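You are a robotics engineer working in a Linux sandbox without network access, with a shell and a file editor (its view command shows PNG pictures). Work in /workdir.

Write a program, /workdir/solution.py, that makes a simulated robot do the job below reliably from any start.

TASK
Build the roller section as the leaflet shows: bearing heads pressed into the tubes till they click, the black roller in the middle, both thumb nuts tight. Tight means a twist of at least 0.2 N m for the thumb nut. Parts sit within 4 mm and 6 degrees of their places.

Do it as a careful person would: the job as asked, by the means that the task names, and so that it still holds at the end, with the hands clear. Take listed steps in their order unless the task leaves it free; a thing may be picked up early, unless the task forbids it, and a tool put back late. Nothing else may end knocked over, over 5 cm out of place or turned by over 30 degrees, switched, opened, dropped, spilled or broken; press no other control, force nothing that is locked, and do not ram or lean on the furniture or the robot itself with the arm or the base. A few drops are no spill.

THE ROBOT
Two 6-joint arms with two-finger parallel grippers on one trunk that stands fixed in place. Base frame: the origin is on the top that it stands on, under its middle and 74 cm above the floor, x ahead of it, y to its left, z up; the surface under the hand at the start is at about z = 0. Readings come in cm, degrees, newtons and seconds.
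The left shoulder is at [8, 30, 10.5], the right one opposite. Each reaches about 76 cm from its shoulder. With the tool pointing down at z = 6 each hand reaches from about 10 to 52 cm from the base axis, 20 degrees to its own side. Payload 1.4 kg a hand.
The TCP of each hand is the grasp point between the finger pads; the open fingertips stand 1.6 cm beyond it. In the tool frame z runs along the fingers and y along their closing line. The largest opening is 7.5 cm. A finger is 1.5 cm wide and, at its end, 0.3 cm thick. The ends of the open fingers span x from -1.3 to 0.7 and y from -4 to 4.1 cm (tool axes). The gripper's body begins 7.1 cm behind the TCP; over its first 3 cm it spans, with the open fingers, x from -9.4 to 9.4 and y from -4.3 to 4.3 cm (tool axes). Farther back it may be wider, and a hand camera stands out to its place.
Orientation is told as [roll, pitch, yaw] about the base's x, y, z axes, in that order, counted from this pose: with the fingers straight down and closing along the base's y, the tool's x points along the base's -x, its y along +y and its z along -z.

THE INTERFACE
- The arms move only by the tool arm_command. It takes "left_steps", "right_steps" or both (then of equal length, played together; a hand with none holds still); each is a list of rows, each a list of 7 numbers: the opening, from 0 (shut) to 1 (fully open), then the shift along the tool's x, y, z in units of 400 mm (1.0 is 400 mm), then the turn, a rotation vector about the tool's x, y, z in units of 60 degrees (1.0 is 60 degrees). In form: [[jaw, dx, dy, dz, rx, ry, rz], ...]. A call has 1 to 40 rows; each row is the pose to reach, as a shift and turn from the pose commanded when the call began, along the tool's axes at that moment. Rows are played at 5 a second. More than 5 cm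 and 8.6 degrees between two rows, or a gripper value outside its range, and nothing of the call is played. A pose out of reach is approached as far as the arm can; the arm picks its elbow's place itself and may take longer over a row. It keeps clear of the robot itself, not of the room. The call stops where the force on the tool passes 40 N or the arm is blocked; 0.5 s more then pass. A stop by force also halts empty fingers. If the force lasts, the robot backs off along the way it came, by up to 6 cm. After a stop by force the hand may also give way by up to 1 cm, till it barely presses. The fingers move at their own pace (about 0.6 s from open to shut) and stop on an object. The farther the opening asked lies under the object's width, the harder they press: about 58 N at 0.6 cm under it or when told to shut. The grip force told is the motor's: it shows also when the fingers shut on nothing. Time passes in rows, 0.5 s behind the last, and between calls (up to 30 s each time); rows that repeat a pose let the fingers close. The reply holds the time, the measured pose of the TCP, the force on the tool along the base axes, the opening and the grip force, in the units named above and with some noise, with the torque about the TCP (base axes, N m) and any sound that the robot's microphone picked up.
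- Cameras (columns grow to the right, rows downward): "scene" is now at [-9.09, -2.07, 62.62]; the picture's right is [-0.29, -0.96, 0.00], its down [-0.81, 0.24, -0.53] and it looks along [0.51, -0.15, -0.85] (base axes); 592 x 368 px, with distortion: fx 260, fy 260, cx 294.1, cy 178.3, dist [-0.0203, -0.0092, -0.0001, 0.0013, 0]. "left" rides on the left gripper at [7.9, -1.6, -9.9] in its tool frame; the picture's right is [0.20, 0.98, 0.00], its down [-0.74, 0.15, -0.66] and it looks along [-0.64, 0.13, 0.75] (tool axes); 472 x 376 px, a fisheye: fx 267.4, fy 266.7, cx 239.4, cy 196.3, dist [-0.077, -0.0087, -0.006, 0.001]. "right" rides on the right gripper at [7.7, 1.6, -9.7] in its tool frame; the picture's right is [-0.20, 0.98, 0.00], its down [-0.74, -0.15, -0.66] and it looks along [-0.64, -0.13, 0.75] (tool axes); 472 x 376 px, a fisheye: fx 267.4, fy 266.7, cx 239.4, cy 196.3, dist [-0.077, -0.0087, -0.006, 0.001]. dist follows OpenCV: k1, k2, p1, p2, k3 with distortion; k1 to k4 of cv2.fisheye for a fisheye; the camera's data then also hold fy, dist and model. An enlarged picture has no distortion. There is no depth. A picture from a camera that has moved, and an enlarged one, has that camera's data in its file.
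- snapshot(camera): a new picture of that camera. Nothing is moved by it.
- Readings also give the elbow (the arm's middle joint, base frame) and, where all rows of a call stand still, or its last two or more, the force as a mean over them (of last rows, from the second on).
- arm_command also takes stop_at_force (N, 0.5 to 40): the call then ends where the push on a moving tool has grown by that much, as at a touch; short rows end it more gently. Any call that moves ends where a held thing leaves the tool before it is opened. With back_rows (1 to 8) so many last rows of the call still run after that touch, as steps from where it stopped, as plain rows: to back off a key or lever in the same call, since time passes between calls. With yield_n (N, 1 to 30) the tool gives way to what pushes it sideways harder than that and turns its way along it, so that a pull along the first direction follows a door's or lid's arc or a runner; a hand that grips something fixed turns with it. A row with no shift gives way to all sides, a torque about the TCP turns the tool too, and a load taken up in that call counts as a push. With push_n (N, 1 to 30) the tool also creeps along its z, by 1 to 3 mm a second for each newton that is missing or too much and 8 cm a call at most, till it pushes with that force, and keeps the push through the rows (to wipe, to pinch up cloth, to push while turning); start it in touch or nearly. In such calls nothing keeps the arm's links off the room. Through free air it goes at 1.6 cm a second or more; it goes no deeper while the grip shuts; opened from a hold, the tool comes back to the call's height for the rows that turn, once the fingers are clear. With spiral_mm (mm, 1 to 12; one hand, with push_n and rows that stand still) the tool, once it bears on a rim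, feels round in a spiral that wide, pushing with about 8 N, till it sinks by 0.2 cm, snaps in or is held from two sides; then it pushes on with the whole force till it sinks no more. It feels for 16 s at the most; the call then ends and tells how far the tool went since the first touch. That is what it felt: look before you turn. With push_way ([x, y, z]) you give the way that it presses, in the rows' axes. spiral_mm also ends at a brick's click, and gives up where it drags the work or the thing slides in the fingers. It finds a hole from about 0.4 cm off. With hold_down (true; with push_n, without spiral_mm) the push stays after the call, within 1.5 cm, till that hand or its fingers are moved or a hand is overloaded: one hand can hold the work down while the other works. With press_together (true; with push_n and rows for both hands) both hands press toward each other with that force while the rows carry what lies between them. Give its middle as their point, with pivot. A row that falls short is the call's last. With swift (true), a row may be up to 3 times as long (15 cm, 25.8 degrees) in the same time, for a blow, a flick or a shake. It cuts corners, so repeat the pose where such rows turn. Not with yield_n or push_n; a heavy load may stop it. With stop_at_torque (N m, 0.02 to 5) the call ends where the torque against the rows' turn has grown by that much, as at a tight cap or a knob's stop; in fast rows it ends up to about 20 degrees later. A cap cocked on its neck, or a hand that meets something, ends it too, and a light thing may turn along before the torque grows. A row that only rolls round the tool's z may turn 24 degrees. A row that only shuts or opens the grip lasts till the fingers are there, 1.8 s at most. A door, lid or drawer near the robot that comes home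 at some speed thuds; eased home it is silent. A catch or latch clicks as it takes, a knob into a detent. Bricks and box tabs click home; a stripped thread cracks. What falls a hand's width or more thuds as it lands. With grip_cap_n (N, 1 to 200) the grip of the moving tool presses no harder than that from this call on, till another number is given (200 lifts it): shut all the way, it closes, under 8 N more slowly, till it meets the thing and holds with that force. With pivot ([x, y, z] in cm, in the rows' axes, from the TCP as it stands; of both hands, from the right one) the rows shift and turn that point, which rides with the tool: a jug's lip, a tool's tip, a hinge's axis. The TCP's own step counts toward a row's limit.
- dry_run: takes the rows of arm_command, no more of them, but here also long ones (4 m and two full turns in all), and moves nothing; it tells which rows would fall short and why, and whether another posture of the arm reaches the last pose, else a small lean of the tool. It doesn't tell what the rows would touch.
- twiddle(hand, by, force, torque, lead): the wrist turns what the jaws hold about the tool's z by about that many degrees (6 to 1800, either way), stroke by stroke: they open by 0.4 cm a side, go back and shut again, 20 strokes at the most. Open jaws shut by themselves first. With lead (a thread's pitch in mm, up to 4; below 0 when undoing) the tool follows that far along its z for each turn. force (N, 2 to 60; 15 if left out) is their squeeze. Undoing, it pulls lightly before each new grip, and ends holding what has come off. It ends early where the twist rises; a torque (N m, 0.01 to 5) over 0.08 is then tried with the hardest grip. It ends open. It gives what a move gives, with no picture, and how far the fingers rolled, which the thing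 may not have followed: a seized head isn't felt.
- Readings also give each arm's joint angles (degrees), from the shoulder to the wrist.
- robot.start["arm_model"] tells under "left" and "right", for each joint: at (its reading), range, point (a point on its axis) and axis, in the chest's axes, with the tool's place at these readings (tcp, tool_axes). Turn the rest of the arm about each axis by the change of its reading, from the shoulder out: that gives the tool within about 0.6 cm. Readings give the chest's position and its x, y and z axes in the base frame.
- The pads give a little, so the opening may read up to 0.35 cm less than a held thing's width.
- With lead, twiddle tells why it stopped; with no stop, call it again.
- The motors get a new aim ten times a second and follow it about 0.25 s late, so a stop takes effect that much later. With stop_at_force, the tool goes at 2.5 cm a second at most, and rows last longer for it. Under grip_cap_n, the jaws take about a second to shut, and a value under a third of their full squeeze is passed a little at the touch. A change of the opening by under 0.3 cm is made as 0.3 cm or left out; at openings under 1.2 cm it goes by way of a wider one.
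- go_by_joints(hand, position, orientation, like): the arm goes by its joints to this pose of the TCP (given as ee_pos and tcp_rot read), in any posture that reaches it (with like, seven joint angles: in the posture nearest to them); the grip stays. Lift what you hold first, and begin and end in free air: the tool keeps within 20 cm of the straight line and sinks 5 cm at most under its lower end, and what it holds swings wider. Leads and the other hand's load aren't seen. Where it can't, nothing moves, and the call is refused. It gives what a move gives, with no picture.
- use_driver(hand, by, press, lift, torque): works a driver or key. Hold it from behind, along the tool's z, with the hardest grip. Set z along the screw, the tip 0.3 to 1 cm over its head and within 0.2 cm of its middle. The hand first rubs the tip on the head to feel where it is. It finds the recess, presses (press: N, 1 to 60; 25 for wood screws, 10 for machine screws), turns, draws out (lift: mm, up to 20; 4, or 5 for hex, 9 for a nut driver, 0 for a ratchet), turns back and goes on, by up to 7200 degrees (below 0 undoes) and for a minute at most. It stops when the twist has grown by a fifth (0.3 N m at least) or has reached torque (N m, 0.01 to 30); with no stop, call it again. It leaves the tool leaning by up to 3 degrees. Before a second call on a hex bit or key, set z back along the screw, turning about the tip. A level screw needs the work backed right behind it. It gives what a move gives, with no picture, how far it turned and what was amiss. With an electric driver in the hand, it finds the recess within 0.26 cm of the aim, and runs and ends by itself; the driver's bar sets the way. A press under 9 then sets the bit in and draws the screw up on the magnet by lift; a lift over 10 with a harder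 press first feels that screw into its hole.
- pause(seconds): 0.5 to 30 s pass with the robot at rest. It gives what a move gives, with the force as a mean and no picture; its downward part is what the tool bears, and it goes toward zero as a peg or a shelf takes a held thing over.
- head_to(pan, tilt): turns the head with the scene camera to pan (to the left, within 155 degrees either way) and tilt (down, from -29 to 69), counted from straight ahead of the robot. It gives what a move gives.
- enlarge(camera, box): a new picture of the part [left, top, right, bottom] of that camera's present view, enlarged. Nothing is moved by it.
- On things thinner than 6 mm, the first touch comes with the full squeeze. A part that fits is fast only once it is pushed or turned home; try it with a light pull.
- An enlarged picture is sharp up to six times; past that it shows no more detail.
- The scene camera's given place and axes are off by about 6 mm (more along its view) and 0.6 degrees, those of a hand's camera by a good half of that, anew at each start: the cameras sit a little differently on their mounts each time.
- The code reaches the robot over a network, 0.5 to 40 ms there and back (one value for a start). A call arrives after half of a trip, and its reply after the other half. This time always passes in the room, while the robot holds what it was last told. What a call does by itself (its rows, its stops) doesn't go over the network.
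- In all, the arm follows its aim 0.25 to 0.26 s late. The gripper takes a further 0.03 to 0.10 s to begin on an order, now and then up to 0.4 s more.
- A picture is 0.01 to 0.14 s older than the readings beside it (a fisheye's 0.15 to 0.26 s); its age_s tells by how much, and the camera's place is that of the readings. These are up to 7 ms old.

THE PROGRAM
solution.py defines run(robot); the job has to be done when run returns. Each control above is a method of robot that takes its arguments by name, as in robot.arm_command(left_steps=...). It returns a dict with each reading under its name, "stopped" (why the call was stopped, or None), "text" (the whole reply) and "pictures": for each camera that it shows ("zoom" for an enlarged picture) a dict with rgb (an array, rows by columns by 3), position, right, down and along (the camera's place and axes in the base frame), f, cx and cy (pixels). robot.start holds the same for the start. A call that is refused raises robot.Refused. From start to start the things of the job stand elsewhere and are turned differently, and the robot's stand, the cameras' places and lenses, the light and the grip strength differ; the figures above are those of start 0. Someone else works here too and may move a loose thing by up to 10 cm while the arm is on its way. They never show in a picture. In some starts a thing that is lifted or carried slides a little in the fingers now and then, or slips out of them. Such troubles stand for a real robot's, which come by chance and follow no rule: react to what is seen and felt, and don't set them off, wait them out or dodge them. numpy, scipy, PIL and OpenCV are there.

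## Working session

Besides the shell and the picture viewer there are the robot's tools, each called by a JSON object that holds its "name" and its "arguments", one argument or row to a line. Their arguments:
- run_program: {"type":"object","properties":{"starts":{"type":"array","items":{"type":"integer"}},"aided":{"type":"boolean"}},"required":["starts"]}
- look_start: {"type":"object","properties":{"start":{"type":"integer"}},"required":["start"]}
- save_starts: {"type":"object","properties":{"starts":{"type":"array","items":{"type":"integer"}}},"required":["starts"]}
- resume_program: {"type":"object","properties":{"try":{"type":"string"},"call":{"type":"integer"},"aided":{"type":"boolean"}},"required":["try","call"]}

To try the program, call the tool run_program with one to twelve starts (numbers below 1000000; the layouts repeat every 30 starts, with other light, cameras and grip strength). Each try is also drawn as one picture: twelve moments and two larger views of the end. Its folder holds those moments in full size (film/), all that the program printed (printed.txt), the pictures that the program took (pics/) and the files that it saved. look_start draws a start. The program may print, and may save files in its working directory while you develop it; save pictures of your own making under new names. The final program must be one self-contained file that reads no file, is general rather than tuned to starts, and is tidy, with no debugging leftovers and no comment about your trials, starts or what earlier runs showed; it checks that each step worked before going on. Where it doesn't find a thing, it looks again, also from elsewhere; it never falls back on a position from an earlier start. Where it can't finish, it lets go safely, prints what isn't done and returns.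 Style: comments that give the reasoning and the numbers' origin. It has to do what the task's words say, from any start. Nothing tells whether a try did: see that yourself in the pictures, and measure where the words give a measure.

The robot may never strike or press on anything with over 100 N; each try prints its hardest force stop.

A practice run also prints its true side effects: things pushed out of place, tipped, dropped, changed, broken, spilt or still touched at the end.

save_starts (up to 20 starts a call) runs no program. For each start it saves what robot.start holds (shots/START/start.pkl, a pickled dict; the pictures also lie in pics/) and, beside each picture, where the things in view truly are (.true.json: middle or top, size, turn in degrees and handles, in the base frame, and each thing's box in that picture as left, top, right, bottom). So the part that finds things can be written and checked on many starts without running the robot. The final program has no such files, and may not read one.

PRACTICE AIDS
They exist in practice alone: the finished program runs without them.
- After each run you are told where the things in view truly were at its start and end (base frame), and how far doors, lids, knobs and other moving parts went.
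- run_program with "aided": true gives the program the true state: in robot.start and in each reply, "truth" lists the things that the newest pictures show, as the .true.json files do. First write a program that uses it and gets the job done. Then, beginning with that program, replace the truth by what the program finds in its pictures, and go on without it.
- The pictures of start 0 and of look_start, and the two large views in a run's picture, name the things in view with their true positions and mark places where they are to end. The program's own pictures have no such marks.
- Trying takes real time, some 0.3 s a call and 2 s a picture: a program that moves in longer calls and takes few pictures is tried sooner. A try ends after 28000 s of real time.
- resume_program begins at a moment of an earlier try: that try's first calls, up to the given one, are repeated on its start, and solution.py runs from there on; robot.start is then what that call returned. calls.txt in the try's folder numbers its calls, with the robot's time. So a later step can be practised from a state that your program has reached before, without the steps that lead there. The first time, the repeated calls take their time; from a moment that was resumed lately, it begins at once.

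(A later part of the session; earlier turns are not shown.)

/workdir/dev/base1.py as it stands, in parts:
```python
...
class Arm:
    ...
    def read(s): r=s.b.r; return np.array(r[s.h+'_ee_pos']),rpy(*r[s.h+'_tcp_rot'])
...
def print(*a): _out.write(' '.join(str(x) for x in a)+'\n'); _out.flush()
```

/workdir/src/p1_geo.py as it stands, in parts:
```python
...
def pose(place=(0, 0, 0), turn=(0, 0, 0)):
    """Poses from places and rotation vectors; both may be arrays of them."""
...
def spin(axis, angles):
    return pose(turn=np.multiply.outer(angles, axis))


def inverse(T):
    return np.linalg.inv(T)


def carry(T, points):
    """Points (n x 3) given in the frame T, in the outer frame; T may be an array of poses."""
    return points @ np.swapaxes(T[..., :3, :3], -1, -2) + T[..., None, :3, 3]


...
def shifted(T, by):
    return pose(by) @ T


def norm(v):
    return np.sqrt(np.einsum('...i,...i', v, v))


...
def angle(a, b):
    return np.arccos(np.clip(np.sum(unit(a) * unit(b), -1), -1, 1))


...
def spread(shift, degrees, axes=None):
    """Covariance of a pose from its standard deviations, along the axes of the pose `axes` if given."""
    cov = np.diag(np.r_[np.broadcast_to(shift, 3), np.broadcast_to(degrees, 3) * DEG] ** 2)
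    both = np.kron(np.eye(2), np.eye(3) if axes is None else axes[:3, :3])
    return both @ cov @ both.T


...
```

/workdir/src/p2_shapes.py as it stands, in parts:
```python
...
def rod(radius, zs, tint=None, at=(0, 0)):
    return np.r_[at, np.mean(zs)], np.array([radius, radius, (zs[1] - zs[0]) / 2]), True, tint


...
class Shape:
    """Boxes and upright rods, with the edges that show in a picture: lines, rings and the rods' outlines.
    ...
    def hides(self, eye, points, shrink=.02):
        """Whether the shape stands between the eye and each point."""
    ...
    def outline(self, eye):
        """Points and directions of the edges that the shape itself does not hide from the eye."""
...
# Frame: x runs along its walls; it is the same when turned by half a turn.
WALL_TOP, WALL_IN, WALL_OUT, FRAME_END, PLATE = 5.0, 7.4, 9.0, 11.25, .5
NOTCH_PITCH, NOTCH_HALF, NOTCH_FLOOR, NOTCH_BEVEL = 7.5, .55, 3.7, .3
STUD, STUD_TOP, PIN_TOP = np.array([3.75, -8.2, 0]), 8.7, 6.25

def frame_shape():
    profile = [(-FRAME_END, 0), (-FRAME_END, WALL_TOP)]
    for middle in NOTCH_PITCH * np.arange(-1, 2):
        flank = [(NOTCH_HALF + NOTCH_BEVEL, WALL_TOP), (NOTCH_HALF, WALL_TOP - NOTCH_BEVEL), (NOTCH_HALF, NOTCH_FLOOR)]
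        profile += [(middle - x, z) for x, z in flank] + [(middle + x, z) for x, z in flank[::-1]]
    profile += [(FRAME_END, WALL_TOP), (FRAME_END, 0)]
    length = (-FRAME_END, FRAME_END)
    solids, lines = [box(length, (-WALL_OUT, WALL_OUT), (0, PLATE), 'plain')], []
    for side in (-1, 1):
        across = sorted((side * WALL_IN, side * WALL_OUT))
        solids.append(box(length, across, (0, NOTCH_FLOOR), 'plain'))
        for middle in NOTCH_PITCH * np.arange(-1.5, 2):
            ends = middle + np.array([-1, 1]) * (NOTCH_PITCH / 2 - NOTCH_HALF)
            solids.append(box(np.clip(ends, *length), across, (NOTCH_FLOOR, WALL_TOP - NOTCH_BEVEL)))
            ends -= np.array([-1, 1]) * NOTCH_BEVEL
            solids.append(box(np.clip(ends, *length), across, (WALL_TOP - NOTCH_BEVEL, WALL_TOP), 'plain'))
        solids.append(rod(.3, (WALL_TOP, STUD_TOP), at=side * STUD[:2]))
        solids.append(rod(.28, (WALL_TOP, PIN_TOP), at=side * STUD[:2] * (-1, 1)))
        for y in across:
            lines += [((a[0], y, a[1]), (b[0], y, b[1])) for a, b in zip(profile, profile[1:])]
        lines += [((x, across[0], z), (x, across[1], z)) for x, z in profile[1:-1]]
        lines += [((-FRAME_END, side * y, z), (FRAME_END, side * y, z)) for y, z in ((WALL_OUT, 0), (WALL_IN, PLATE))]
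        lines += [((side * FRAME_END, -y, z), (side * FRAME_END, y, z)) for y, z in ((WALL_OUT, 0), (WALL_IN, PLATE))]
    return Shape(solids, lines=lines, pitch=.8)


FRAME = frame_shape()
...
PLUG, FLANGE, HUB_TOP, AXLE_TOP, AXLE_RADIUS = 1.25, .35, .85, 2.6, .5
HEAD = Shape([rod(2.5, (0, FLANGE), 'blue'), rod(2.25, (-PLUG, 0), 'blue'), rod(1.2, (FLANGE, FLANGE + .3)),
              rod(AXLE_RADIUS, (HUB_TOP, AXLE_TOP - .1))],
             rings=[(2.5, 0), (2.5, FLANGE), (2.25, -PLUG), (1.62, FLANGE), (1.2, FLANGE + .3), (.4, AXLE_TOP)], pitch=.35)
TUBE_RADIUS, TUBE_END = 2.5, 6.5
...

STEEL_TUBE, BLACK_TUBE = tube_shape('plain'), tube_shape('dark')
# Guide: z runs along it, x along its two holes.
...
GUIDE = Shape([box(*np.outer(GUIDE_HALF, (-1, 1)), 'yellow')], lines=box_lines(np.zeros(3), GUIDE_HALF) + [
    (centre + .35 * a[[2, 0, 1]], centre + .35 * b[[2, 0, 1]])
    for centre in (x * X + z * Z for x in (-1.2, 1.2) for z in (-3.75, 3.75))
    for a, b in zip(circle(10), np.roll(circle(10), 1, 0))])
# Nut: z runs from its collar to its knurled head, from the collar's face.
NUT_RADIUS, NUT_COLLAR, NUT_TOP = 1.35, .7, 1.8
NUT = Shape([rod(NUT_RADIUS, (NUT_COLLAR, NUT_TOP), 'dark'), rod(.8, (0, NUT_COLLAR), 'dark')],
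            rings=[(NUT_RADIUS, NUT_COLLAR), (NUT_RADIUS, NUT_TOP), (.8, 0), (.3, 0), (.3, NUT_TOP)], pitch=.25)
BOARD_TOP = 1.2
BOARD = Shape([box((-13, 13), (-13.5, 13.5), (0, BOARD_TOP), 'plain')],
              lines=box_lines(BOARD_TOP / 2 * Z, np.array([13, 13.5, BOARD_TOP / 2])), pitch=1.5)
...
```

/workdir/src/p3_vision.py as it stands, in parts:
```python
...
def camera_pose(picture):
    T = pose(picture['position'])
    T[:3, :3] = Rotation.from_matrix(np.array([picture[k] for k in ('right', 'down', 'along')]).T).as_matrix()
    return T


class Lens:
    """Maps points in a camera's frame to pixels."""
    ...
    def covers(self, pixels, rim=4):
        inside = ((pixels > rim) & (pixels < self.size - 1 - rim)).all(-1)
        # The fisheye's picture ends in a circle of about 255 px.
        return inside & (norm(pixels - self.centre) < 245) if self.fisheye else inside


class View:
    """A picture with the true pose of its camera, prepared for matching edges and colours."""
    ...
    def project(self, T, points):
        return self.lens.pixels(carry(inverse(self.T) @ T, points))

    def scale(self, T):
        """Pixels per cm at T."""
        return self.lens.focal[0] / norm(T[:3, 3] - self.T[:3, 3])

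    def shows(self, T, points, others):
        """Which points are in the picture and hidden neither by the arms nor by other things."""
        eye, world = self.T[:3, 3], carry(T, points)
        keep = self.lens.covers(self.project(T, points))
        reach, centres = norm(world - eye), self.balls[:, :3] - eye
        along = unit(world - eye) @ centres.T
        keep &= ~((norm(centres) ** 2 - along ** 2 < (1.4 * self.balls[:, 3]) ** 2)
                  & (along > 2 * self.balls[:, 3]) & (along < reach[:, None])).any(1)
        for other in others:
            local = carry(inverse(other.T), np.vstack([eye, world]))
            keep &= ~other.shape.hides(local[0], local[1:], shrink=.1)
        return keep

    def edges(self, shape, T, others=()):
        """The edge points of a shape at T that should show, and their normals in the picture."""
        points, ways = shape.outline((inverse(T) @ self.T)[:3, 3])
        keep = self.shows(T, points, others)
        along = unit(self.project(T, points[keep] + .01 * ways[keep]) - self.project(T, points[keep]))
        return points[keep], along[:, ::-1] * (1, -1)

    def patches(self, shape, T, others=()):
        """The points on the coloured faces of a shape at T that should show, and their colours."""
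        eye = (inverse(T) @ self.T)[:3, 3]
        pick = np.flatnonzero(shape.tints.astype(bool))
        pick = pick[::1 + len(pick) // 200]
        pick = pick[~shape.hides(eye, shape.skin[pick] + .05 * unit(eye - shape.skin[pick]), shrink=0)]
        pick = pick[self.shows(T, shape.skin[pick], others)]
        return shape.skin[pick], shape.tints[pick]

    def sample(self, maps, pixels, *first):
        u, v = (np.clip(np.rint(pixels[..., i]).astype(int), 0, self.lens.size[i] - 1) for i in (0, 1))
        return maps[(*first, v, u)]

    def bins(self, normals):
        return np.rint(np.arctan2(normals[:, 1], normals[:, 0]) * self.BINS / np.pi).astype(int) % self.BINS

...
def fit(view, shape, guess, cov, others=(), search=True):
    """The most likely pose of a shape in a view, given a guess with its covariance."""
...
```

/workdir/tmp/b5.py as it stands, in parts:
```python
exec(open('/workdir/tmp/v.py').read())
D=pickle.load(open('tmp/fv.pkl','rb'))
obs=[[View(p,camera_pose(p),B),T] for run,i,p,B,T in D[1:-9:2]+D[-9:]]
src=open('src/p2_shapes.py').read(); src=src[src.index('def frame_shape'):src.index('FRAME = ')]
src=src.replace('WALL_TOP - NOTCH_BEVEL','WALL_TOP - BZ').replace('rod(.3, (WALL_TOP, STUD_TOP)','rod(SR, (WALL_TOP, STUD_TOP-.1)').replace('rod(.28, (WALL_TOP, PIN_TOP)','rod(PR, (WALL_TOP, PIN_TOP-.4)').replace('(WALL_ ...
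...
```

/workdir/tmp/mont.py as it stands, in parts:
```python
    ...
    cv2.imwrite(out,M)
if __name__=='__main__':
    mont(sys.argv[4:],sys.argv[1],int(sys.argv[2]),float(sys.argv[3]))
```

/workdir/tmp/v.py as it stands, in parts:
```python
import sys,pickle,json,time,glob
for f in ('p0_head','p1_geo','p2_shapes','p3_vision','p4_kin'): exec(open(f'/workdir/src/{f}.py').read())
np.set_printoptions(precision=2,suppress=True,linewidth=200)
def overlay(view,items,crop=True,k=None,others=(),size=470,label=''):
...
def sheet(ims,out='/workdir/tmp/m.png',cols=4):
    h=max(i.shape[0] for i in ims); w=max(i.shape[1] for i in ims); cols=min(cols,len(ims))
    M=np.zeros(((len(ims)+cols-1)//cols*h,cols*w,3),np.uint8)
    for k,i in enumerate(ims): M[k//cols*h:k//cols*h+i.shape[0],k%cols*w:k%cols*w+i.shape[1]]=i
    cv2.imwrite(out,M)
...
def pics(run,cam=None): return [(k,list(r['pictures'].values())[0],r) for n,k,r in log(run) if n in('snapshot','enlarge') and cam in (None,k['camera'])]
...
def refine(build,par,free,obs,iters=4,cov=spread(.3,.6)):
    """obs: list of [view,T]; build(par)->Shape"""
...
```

View /workdir/tmp/m.png

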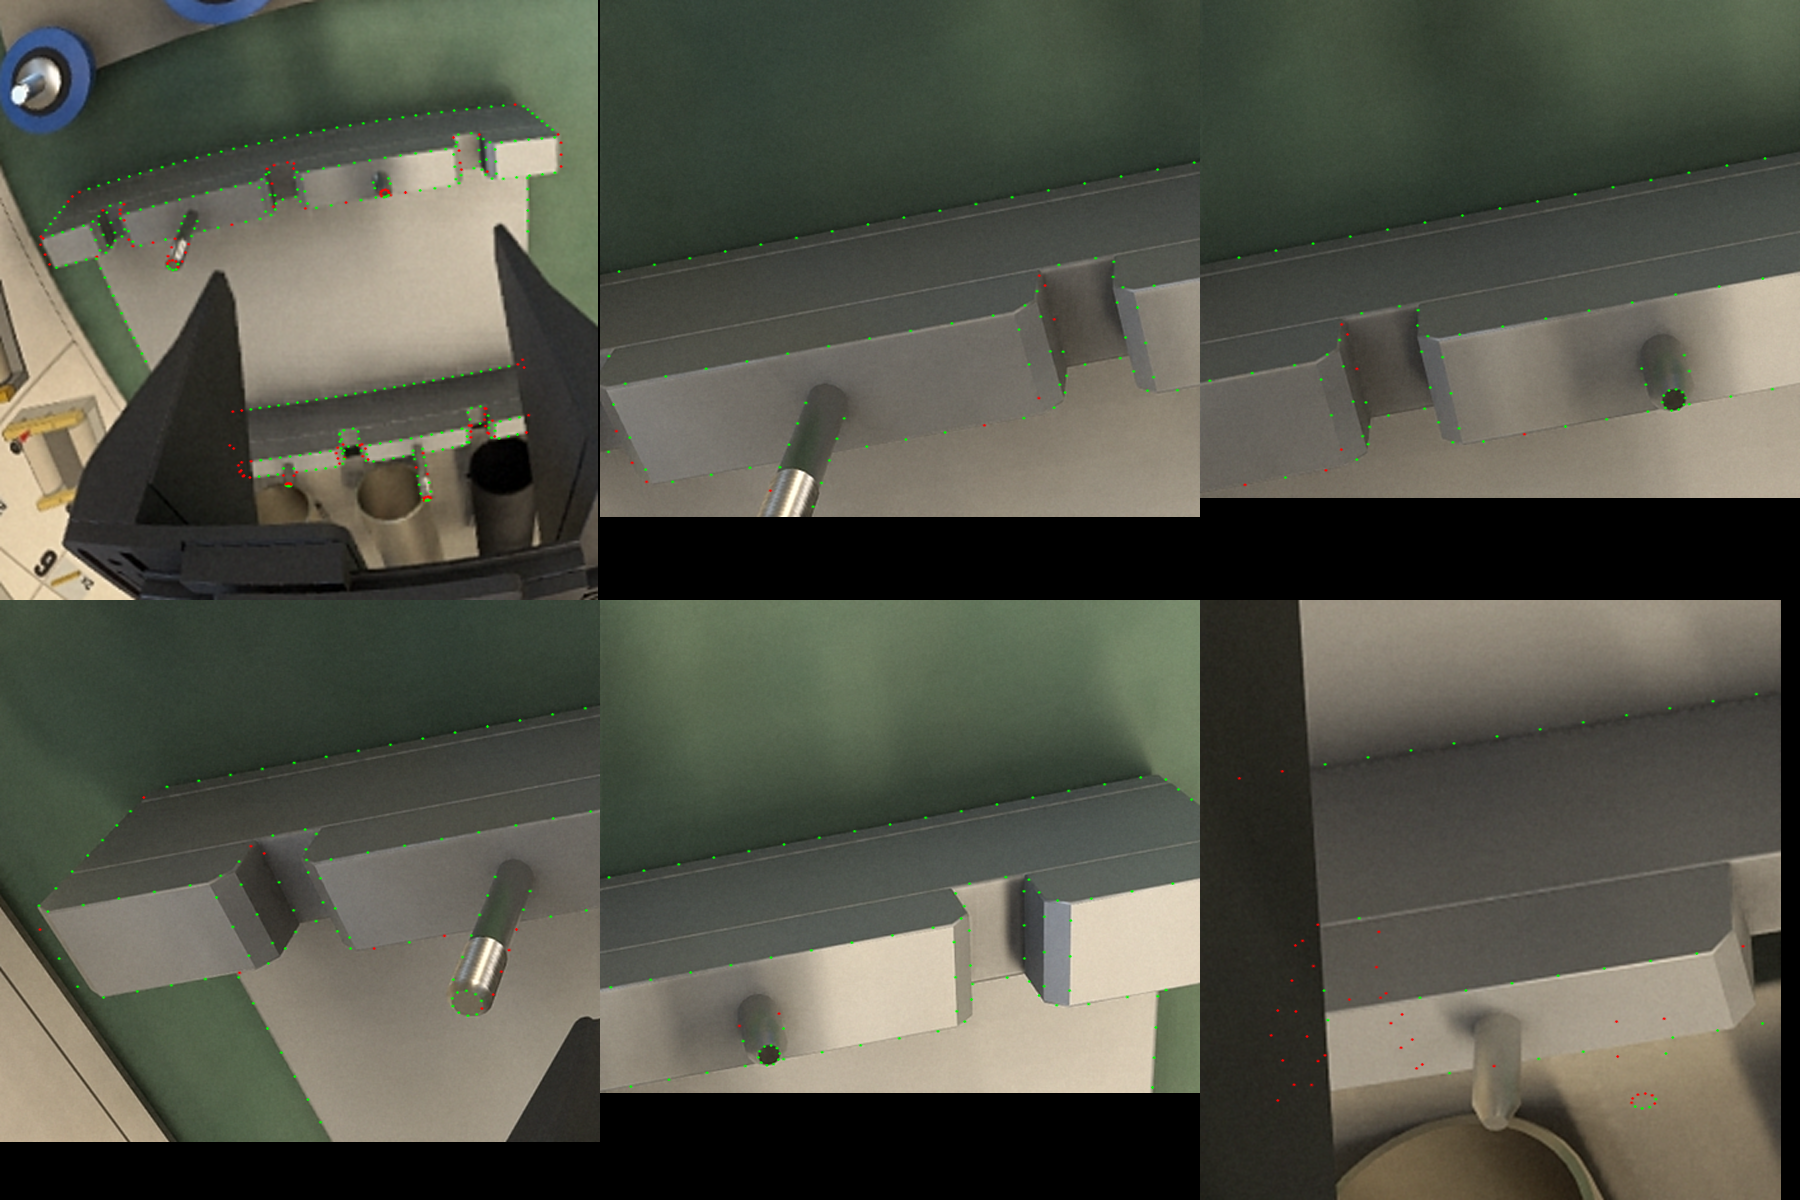

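```bash
cd /workdir; python - <<'E'
s=open('src/p2_shapes.py').read()
s=s.replace("WALL_TOP, WALL_IN, WALL_OUT, FRAME_END, PLATE = 5.0, 7.4, 9.0, 11.25, .5","WALL_TOP, WALL_IN, WALL_OUT, FRAME_END, FEET, PLATE = 5.0, 7.4, 9.0, 11.25, .28, .8")
s=s.replace("7.5, .55, 3.7, .3","7.5, .55, 3.6, .3").replace("8.7, 6.25","8.7, 6.45")
s=s.replace("[(-FRAME_END, 0), (-FRAME_END, WALL_TOP)]","[(-FRAME_END, FEET), (-FRAME_END, WALL_TOP)]").replace("(FRAME_END, WALL_TOP), (FRAME_END, 0)]","(FRAME_END, WALL_TOP), (FRAME_END, FEET)]")
s=s.replace("(0, PLATE), 'plain')","(FEET, PLATE), 'plain')").replace("(0, NOTCH_FLOOR), 'plain')","(FEET, NOTCH_FLOOR), 'plain')").replace("(WALL_OUT, 0)","(WALL_OUT, FEET)")
s=s.replace("rod(.3, (WALL_TOP, STUD_TOP)","rod(.28, (WALL_TOP, STUD_TOP)").replace("rod(.28, (WALL_TOP, PIN_TOP)","rod(.3, (WALL_TOP, PIN_TOP - .2)")
open('src/p2_shapes.py','w').write(s)
E
cat >> tmp/v.py <<'E'
def truth(s):
    th={}
    for c in ('scene','left','right'):
        for t in json.load(open(f'/workdir/shots/{s}/pics/000_{c}.true.json'))['things']: th[(t['name'],tuple(t['centre']))]=t
    return list(th.values())
def tpose(t):
    n=t['name']; c=np.array(t['centre']); y=t.get('yaw',0)*DEG
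    if n=='roller frame': return FRAME,pose(c*(1,1,0),(0,0,y+90*DEG))
    if n=='bearing head': return HEAD,pose(c-Z*(AXLE_TOP-PLUG)/2)
    if 'roller tube' in n: return (STEEL_TUBE if 'steel' in n else BLACK_TUBE),pose(c,(0,0,y))@spin(X,90*DEG)
    if n=='side guide': return GUIDE,pose(c,(0,0,y+90*DEG))@spin(Y,-90*DEG)
    if n=='thumb nut': return NUT,pose(c-Z*.9)
    if 'board' in n: return BOARD,pose(c*(1,1,0),(0,0,y+90*DEG))
    return None,None
class O:
    def __init__(s,shape,T): s.shape,s.T=shape,T
E
cat > tmp/b6.py <<'E'
exec(open('/workdir/tmp/v.py').read())
D=pickle.load(open('tmp/fv.pkl','rb')); out=[]
for run,i,p,B,T in D:
    if 'dist' not in p and len(B): continue
    s=int(run.split('start')[1]); th=[O(*tpose(t)) for t in truth(s) if tpose(t)[0] and t.get('tilt',0) in (0,90)]
    F=[o for o in th if o.shape is FRAME][0].T
    v=View(p,camera_pose(p),B); sg=fit(v,FRAME,T@pose((0,0,-.1)),spread(.3,.6)); M=F@inverse(sg.T)
    if len(B): B=np.c_[carry(M,B[:,:3]),B[:,3]]
    out.append((run,i,p,M@v.T,B,[(n,o.T) for o in th for n in ('HEAD','STEEL_TUBE','BLACK_TUBE','GUIDE','NUT','BOARD','FRAME') if globals()[n] is o.shape]))
    if run=='008_start0':
        for j in (5,6): out.append((run,j,pics(run)[j][1],*out[-1][3:]))
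        break
    if len(B)==0 and i==3:
        for j in (1,4,5): out.append((run,j,pics(run)[j][1],*out[-1][3:]))
pickle.dump(out,open('tmp/ov.pkl','wb'))
E
python tmp/b6.py; cat > tmp/b7.py <<'E'
exec(open('/workdir/tmp/v.py').read())
D=pickle.load(open('tmp/ov.pkl','rb'))
def gather(names,minscale,maxn=40):
    obs=[]
    for run,i,p,C,B,th in D:
        v=None; ts=[O(globals()[n],T) for n,T in th]
        for (n,T),o in zip(th,ts):
            if n not in names: continue
            if Lens(p).focal[0]/norm(T[:3,3]-C[:3,3])<minscale: continue
            v=v or View(p,C,B)
            a=len(v.edges(o.shape,T,[x for x in ts if x is not o])[0]); b=len(o.shape.outline((inverse(T)@C)[:3,3])[0])
            if a>.85*b: obs.append([v,T,n])
    obs.sort(key=lambda o:-o[0].scale(o[1])); print(names,len(obs),[int(o[0].scale(o[1])) for o in obs[:12]])
    return obs[:maxn]
if __name__=='__main__':
  obs=gather(['HEAD'],11)
  def build(p):
    return Shape([rod(2.5,(0,p['FL']),'blue'),rod(p['PR'],(-p['PL'],0),'blue'),rod(p['HR'],(p['FL'],p['HZ'])),rod(p['AR'],(.85,p['AT']-.1))],rings=[(2.5,0),(2.5,p['FL']),(p['PR2'],-p['PL']),(p['KR'],p['KZ']),(p['HR'],p['HZ']),(p['TR'],p['AT'])],pitch=.35)
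  par=dict(FL=.35,PR=2.25,PR2=2.25,PL=1.251,HR=1.2,HZ=.65,AR=.5,AT=2.6,KR=1.62,KZ=.36,TR=.4)
  par=refine(build,par,list(par),obs,6,spread(.2,1.))
  sh=build(par); ims=[overlay(o[0],[(sh,o[1])],size=450) for o in obs[:4]]
  obs=gather(['STEEL_TUBE','BLACK_TUBE'],10)
  def build(p): return Shape([rod(p['R'],(-6.5,6.5),'plain')],rings=[(r,z) for r in (p['R'],p['RI']) for z in (-6.5,6.5)])
  par=refine(build,dict(R=2.5,RI=2.3),['R','RI'],obs,4,spread(.2,1.))
  sh=build(par); ims+=[overlay(o[0],[(sh,o[1])],size=450) for o in obs[:4]]
  obs=gather(['NUT'],7)
  def build(p): return Shape([rod(p['R'],(p['C'],1.8),'dark'),rod(p['CR'],(0,p['C']),'dark')],rings=[(p['R'],p['C']),(p['R'],1.8),(p['CR'],0),(p['H'],1.8)],pitch=.25)
  par=dict(R=1.35,C=.7,CR=.8,H=.3); par=refine(build,par,list(par),obs,4,spread(.2,1.))
  sh=build(par); ims+=[overlay(o[0],[(sh,o[1])],size=450) for o in obs[:4]]
  sheet(ims)
E
python tmp/b7.py
```

```text
['HEAD'] 46 [56, 14, 14, 13, 13, 13, 13, 13, 13, 13, 12, 12]
0 0.775 {'FL': 0.116, 'PR': 2.202, 'PR2': 2.149, 'PL': 1.444, 'HR': 1.179, 'HZ': 0.48, 'AR': 0.458, 'AT': 2.269, 'KR': 1.635, 'KZ': 0.225, 'TR': 0.4}
1 0.891 {'FL': -0.026, 'PR': 2.248, 'PR2': 2.149, 'PL': 1.444, 'HR': 1.178, 'HZ': 0.319, 'AR': 0.451, 'AT': 2.095, 'KR': 1.628, 'KZ': 0.073, 'TR': 0.418}
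2 0.929 {'FL': 0.001, 'PR': 2.259, 'PR2': 2.149, 'PL': 1.444, 'HR': 1.176, 'HZ': 0.34, 'AR': 0.446, 'AT': 2.084, 'KR': 1.629, 'KZ': 0.099, 'TR': 0.429}
3 0.932 {'FL': -0.0, 'PR': 2.246, 'PR2': 2.149, 'PL': 1.444, 'HR': 1.178, 'HZ': 0.337, 'AR': 0.451, 'AT': 2.074, 'KR': 1.63, 'KZ': 0.101, 'TR': 0.431}
4 0.932 {'FL': 0.0, 'PR': 2.224, 'PR2': 2.149, 'PL': 1.444, 'HR': 1.178, 'HZ': 0.337, 'AR': 0.452, 'AT': 2.065, 'KR': 1.63, 'KZ': 0.103, 'TR': 0.435}
5 0.932 {'FL': 0.0, 'PR': 2.219, 'PR2': 2.149, 'PL': 1.444, 'HR': 1.178, 'HZ': 0.337, 'AR': 0.453, 'AT': 2.058, 'KR': 1.63, 'KZ': 0.103, 'TR': 0.438}
sd [0.006, 0.029, 0.3, 0.3, 0.003, 0.008, 0.007, 0.013, 0.003, 0.007, 0.005]
['STEEL_TUBE', 'BLACK_TUBE'] 20 [14, 13, 13, 13, 13, 13, 12, 12, 11, 11, 11, 11]
0 0.878 {'R': 2.498, 'RI': 2.443}
1 0.884 {'R': 2.497, 'RI': 2.487}
2 0.888 {'R': 2.497, 'RI': 2.476}
3 0.888 {'R': 2.496, 'RI': 2.475}
sd [0.003, 0.009]
['NUT'] 7 [13, 13, 13, 13, 10, 9, 8]
0 0.846 {'R': 1.32, 'C': 0.743, 'CR': 0.901, 'H': 0.31}
1 0.848 {'R': 1.324, 'C': 0.735, 'CR': 0.933, 'H': 0.308}
2 0.851 {'R': 1.322, 'C': 0.714, 'CR': 0.931, 'H': 0.308}
3 0.851 {'R': 1.321, 'C': 0.71, 'CR': 0.923, 'H': 0.308}
sd [0.007, 0.02, 0.018, 0.008]
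```

View /workdir/tmp/m.png

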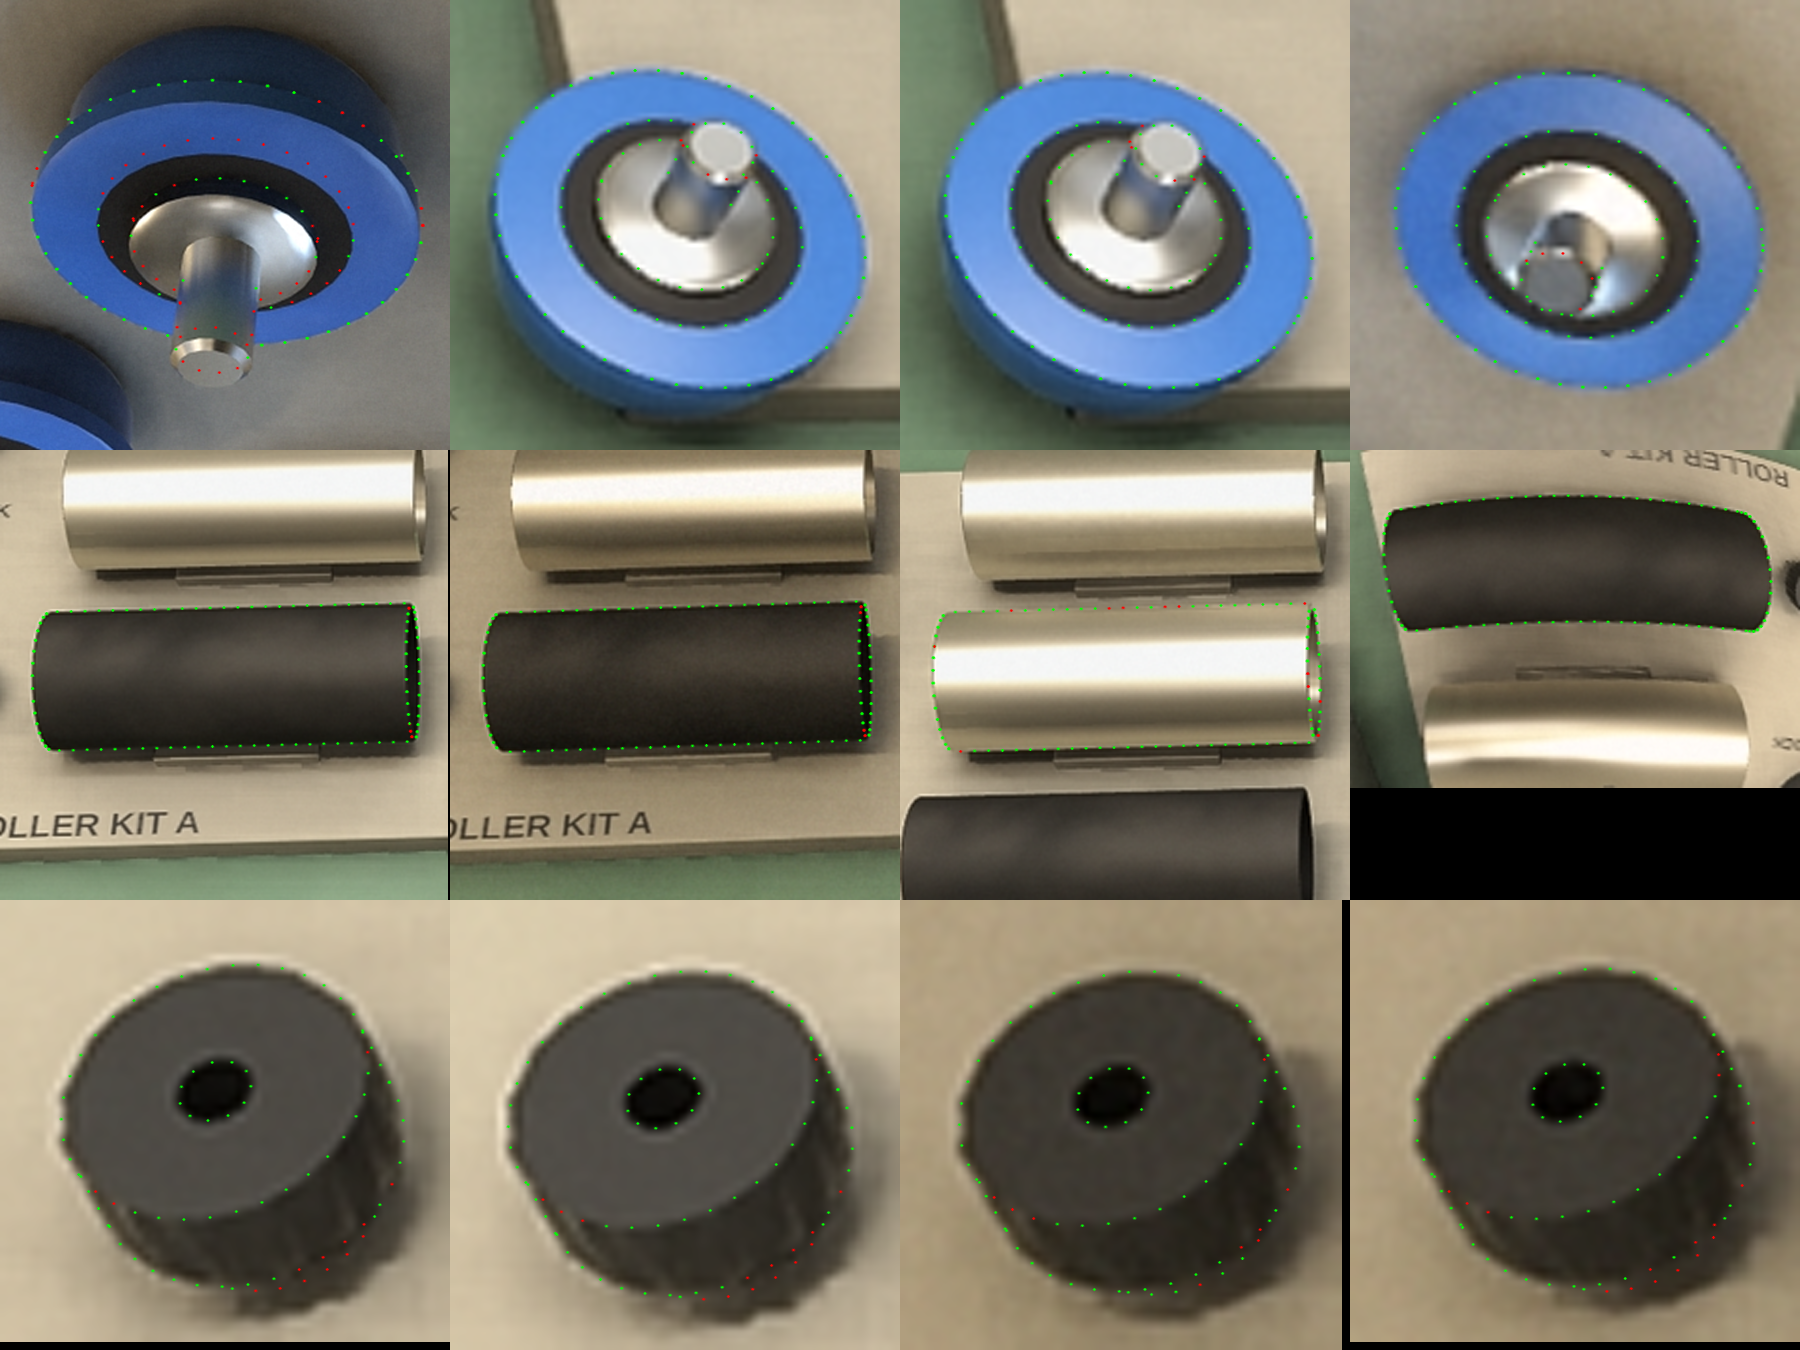

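```bash
cd /workdir/src && cat > p5_find.py <<'E'
# ---------------------------------------------------------------- finding things in the survey

class Thing:
    def __init__(self, shape, T, name=''):
        self.shape, self.T, self.name = shape, T, name

    def distance(self, points):
        return self.shape.distance(carry(inverse(self.T), points))

    def skin(self):
        return carry(self.T, self.shape.skin)

    def middle(self):
        return carry(self.T, self.shape.middle[None])[0]


GRID_STEP = .25
GRID = np.stack(np.meshgrid(np.arange(-10, 70, GRID_STEP), np.arange(-85, 70, GRID_STEP), indexing='ij'), -1)
TOP_AREA = np.array([(2, -68), (57, 52)])      # the part of the top that is searched


def attitudes(tilts, step, turn=360, rolls=(0,)):
    """Orientations in which a thing may lie: its z axis tilted and turned about the vertical, in degrees."""
    return [spin(Z, yaw * DEG) @ spin(Y, tilt * DEG) @ spin(Z, roll * DEG) for tilt in tilts for roll in rolls
            for yaw in (np.arange(0, turn, step) if tilt % 180 else [0])]


def resting(shape, attitude, place, floor):
    """The pose with the shape's middle over a place and its lowest point on a floor."""
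    points = carry(attitude, np.vstack([shape.points, shape.skin]))
    middle = carry(attitude, shape.middle[None])[0]
    return shifted(attitude, np.r_[place[:2] - middle[:2], floor - points[:, 2].min()])


def match_map(view, shape, ways, floor, known):
    """For each orientation and each place of the grid, how well the shape's edges and colours match there.

    The picture is first laid onto the level plane through the shape's middle. In that plane the shape looks
    the same all over a block of 14 cm, so one template serves a whole block.
    """
    eye, level = view.T[:3, 3], floor + Thing(shape, resting(shape, ways[0], 0 * Z, 0)).middle()[2]
    pixels = view.project(pose(level * Z), np.dstack([GRID, 0 * GRID[..., 0]]))
    blur = view.scale(pose((35, 0, 0))) * (.13 + .008 * shape.size)
    maps = np.float32(1 / (1 + (view.sample(view.to_edge, pixels, slice(None)) / blur) ** 2))
    colour = view.sample(view.colours[next(filter(None, shape.tints))], pixels) & view.lens.covers(pixels)
    spots = np.argwhere(colour)
    colour[tuple(spots.T)] = view.shows(pose(level * Z), np.c_[GRID[colour], np.zeros(len(spots))], known, near=True)
    side = int(14 / GRID_STEP)
    windows = np.lib.stride_tricks.sliding_window_view(np.concatenate([maps, colour[None]], dtype=np.float32), (side, side), (1, 2))
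    scores = np.zeros((len(ways),) + colour.shape, np.float16)
    first, last = ((TOP_AREA - GRID[0, 0]) / GRID_STEP).astype(int)
    for i in range(first[0], last[0], side):
        for j in range(first[1], last[1], side):
            if colour[i - 4:i + side + 4, j - 4:j + side + 4].sum() < 30:
                continue
            place = GRID[i + side // 2, j + side // 2]
            for k, way in enumerate(ways):
                T = resting(shape, way, place, floor)
                points, normals = view.edges(shape, T, hidden=True)
                patch = view.patches(shape, T, hidden=True)[0]
                for points, layers, weight in ((points, view.bins(normals), 1), (patch, [view.BINS] * len(patch), .5)):
                    pick = np.linspace(0, len(points) - 1, min(len(points), int(64 * weight))).astype(int)
                    rays = carry(T, points[pick]) - eye
                    cells = ((eye + rays * (level - eye[2]) / rays[:, 2:])[:, :2] - place) / GRID_STEP + (i, j)
                    cells = np.clip(np.rint(cells).astype(int), 0, np.array(windows.shape[1:3]) - 1)
                    scores[k, i:i + side, j:j + side] += weight * windows[np.array(layers)[pick], *cells.T].mean(0)
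    return scores


def find(view, shape, ways, count, known, cov, floor=BOARD_TOP / 2):
    """Up to `count` things of a shape in the view, best first, leaving out what is known already."""
    scores = match_map(view, shape, ways, floor, known)
    best = np.float32(scores.max(0))
    peaks = np.argwhere((best >= cv2.dilate(best, np.ones((7, 7)))) & (best > .5))
    sights = []
    for i, j in peaks[np.argsort(-best[tuple(peaks.T)])][:2 * count + 4]:
        near = scores[:, i - 2:i + 3, j - 2:j + 3].max((1, 2))
        tries = [fit(view, shape, resting(shape, ways[k], GRID[i, j], floor), cov, known)
                 for k in np.argsort(-near)[:4] if near[k] > near.max() - .1]
        sights.append(max(tries, key=lambda sight: sight.score))
    found = []
    for sight in sorted(sights, key=lambda sight: -sight.score):
        thing = Thing(shape, sight.T)
        thing.sight = sight
        whole = len(view.edges(shape, sight.T, hidden=True)[0])
        if sight.count > .4 * whole and all(np.mean(other.distance(thing.skin()) < .3) < .4 for other in found):
            found.append(thing)
    return found[:count]


E
python - <<'E'
s=open('p3_vision.py').read()
s=s.replace('''    def shows(self, T, points, others):
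        """Which points are in the picture and hidden neither by the arms nor by other things."""''','''    def shows(self, T, points, others, near=False):
        """Which points are in the picture and hidden neither by the arms nor by other things."""''')
s=s.replace("keep &= ~other.shape.hides(local[0], local[1:], shrink=.1)","keep &= ~other.shape.hides(local[0], local[1:], shrink=-.1 if near else .1)")
s=s.replace('''    def edges(self, shape, T, others=()):''','''    def edges(self, shape, T, others=(), hidden=False):''')
s=s.replace("        keep = self.shows(T, points, others)\n","        keep = slice(None) if hidden else self.shows(T, points, others)\n")
s=s.replace("def patches(self, shape, T, others=()):","def patches(self, shape, T, others=(), hidden=False):")
s=s.replace("        pick = pick[self.shows(T, shape.skin[pick], others)]\n","        if not hidden:\n            pick = pick[self.shows(T, shape.skin[pick], others)]\n")
s+='''def stitched(tiles, focal=1000):
    """One picture from enlarged tiles that share a camera pose."""
    lenses = [Lens(tile) for tile in tiles]
    corners = np.array([(np.array([(0, 0), lens.size - 1]) - lens.centre) / lens.focal for lens in lenses]) * focal
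    centre = -np.floor(corners.min((0, 1)))
    size = np.ceil(corners.max((0, 1)) + centre).astype(int)
    rgb = np.zeros((size[1], size[0], 3), np.uint8)
    for border in (cv2.BORDER_REPLICATE, cv2.BORDER_TRANSPARENT):
        for tile, lens in zip(tiles, lenses):
            grow = focal / lens.focal
            cv2.warpAffine(np.ascontiguousarray(tile['rgb']), np.c_[np.diag(grow), centre - grow * lens.centre],
                           tuple(size), rgb, cv2.INTER_CUBIC, border)
    return {'rgb': rgb, 'f': focal, 'cx': centre[0], 'cy': centre[1]}


'''
open('p3_vision.py','w').write(s)
s=open('p2_shapes.py').read()
s=s.replace("rings=[(2.5, 0), (2.5, FLANGE), (2.25, -PLUG), (1.62, FLANGE), (1.2, FLANGE + .3), (.4, AXLE_TOP)]","rings=[(2.5, 0), (2.5, FLANGE), (2.25, -PLUG), (1.63, FLANGE + .08), (1.18, FLANGE + .32), (.41, AXLE_TOP)]")
s=s.replace("rod(1.2, (FLANGE, FLANGE + .3))","rod(1.18, (FLANGE, FLANGE + .32))")
s=s.replace("1.35, .7, 1.8","1.32, .7, 1.8").replace("rod(.8, (0","rod(.9, (0").replace("(.8, 0)","(.9, 0)")
open('p2_shapes.py','w').write(s)
E
cd /workdir; sed -i "s/'p4_kin')/'p4_kin','p5_find')/" tmp/v.py
cat > tmp/b8.py <<'E'
exec(open('/workdir/tmp/v.py').read())
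ims=[]
for run in ('009_start0','009_start5'):
    P=[p for k,p,r in pics(run,'scene')]; v=View(stitched(P[1:]),camera_pose(P[0])); known=[]
    for name,shape,ways,n,cov,fl in (('frame',FRAME,[spin(Z,a*DEG) for a in range(0,180,3)],1,spread(.8,(.7,.7,2)),.28),
        ('board',BOARD,[spin(Z,a*DEG) for a in range(0,180,3)],2,spread(.8,(.7,.7,2)),0),
        ('black',BLACK_TUBE,attitudes((90,0),5,180),1,spread((.7,.7,.6),3),.6),('steel',STEEL_TUBE,attitudes((90,0),5,180),2,spread((.7,.7,.6),3),.6),
        ('guide',GUIDE,attitudes((90,),3,180,(0,90)),2,spread((.7,.7,.6),4),.6),('head',HEAD,attitudes((0,35,77,132,180),30),6,spread((.7,.7,.6),10),.6),
        ('nut',NUT,attitudes(range(0,181,30),30),2,spread((.7,.7,.6),12),.6)):
        t=time.time(); f=find(v,shape,ways,n+1,[k for k in known if k.shape is not BOARD],cov,fl)
        print(name,round(time.time()-t,1),*[f'{x.middle().round(1)} t{angle(x.T[:3,2],Z)/DEG:.0f} {x.sight.edges:.2f} {x.sight.colour:.2f};' for x in f]); known+=f[:n]
    ims.append(overlay(v,[(x.shape,x.T) for x in known],crop=False,k=1,others=[k for k in known if k.shape is not BOARD]))
sheet(ims,cols=1)
E
python tmp/b8.py
```

```text
frame 8.0 [39.3 -7.3  4.2] t0 0.75 1.00; [40.   9.1  4.4] t1 0.38 0.85;
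board 3.4 [37.7 19.4 -0.1] t0 0.82 1.00; [ 37.6 -36.    0.3] t0 0.67 0.78; [41.2 18.9  1.6] t2 0.60 0.87;
black 1.1 [30.2 13.6  3.1] t90 0.94 1.00; [32.4 11.6  2.6] t88 0.57 0.69;
steel 2.2 [38.1 13.9  3.2] t91 0.91 1.00; [46.1 14.1  3.2] t90 0.84 1.00;
guide 2.5 [ 29.4 -41.4   2.3] t90 1.00 1.00; [ 37.8 -51.2   2.1] t86 0.97 1.00; [ 34.  -41.4   1.4] t93 0.64 0.85;
head 1.7 [ 40.1 -25.5   2. ] t2 0.81 0.82; [ 30.7 -26.6   2. ] t2 0.80 0.80; [ 48.9 -23.6   2.1] t2 0.74 0.90; [ 38.8 -34.6   2. ] t2 0.76 0.83; [ 30.7 -34.5   2. ] t2 0.76 0.82; [ 49.  -35.2   2.1] t2 0.74 0.82; [ 48.3 -23.4   2.7] t1 0.70 0.84;
nut 2.3 [30.7 24.3  1.2] t1 0.88 0.92; [52.2 39.9  1.6] t44 0.50 1.00; [28.1 32.7  2.4] t59 0.65 0.61;
frame 7.7 [38.6 -6.5  3.3] t1 0.80 0.97; [33.3 17.   5. ] t1 0.31 1.00;
board 3.4 [38.  19.5 -1.1] t1 0.79 1.00; [37.2 18.8  0.9] t1 0.70 1.00; [ 37.6 -36.5  -0.3] t1 0.76 0.68;
black 1.5 [30.5 13.8  2.1] t91 0.94 0.92; [46.4 14.2  2.2] t91 0.89 0.03;
steel 2.1 [46.4 14.1  2.2] t91 0.89 0.99; [38.4 13.9  2.2] t91 0.85 1.00; [40.4 12.3  2.9] t86 0.64 1.00;
guide 2.4 [ 38.1 -41.6   1.7] t90 0.99 1.00; [ 38.2 -47.1   1.7] t90 0.98 1.00; [ 25.1 -37.1   1.4] t91 0.54 0.00;
head 2.3 [ 26.4 -23.7   1.7] t2 0.76 0.91; [ 36.  -26.4   1.4] t2 0.79 0.77; [ 45.4 -36.    1.7] t2 0.73 0.82; [ 49.5 -24.6   1.8] t2 0.68 0.90; [ 30.5 -34.9   1.7] t2 0.74 0.76; [ 38.6 -34.9   1.7] t2 0.72 0.80; [ 48.8 -24.3   2.6] t1 0.66 0.79;
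nut 2.6 [30.6 24.1  0.7] t2 0.81 0.81; [29.4 33.4  0.2] t21 0.68 0.90; [50.8 39.9  1.3] t45 0.58 1.00;
```

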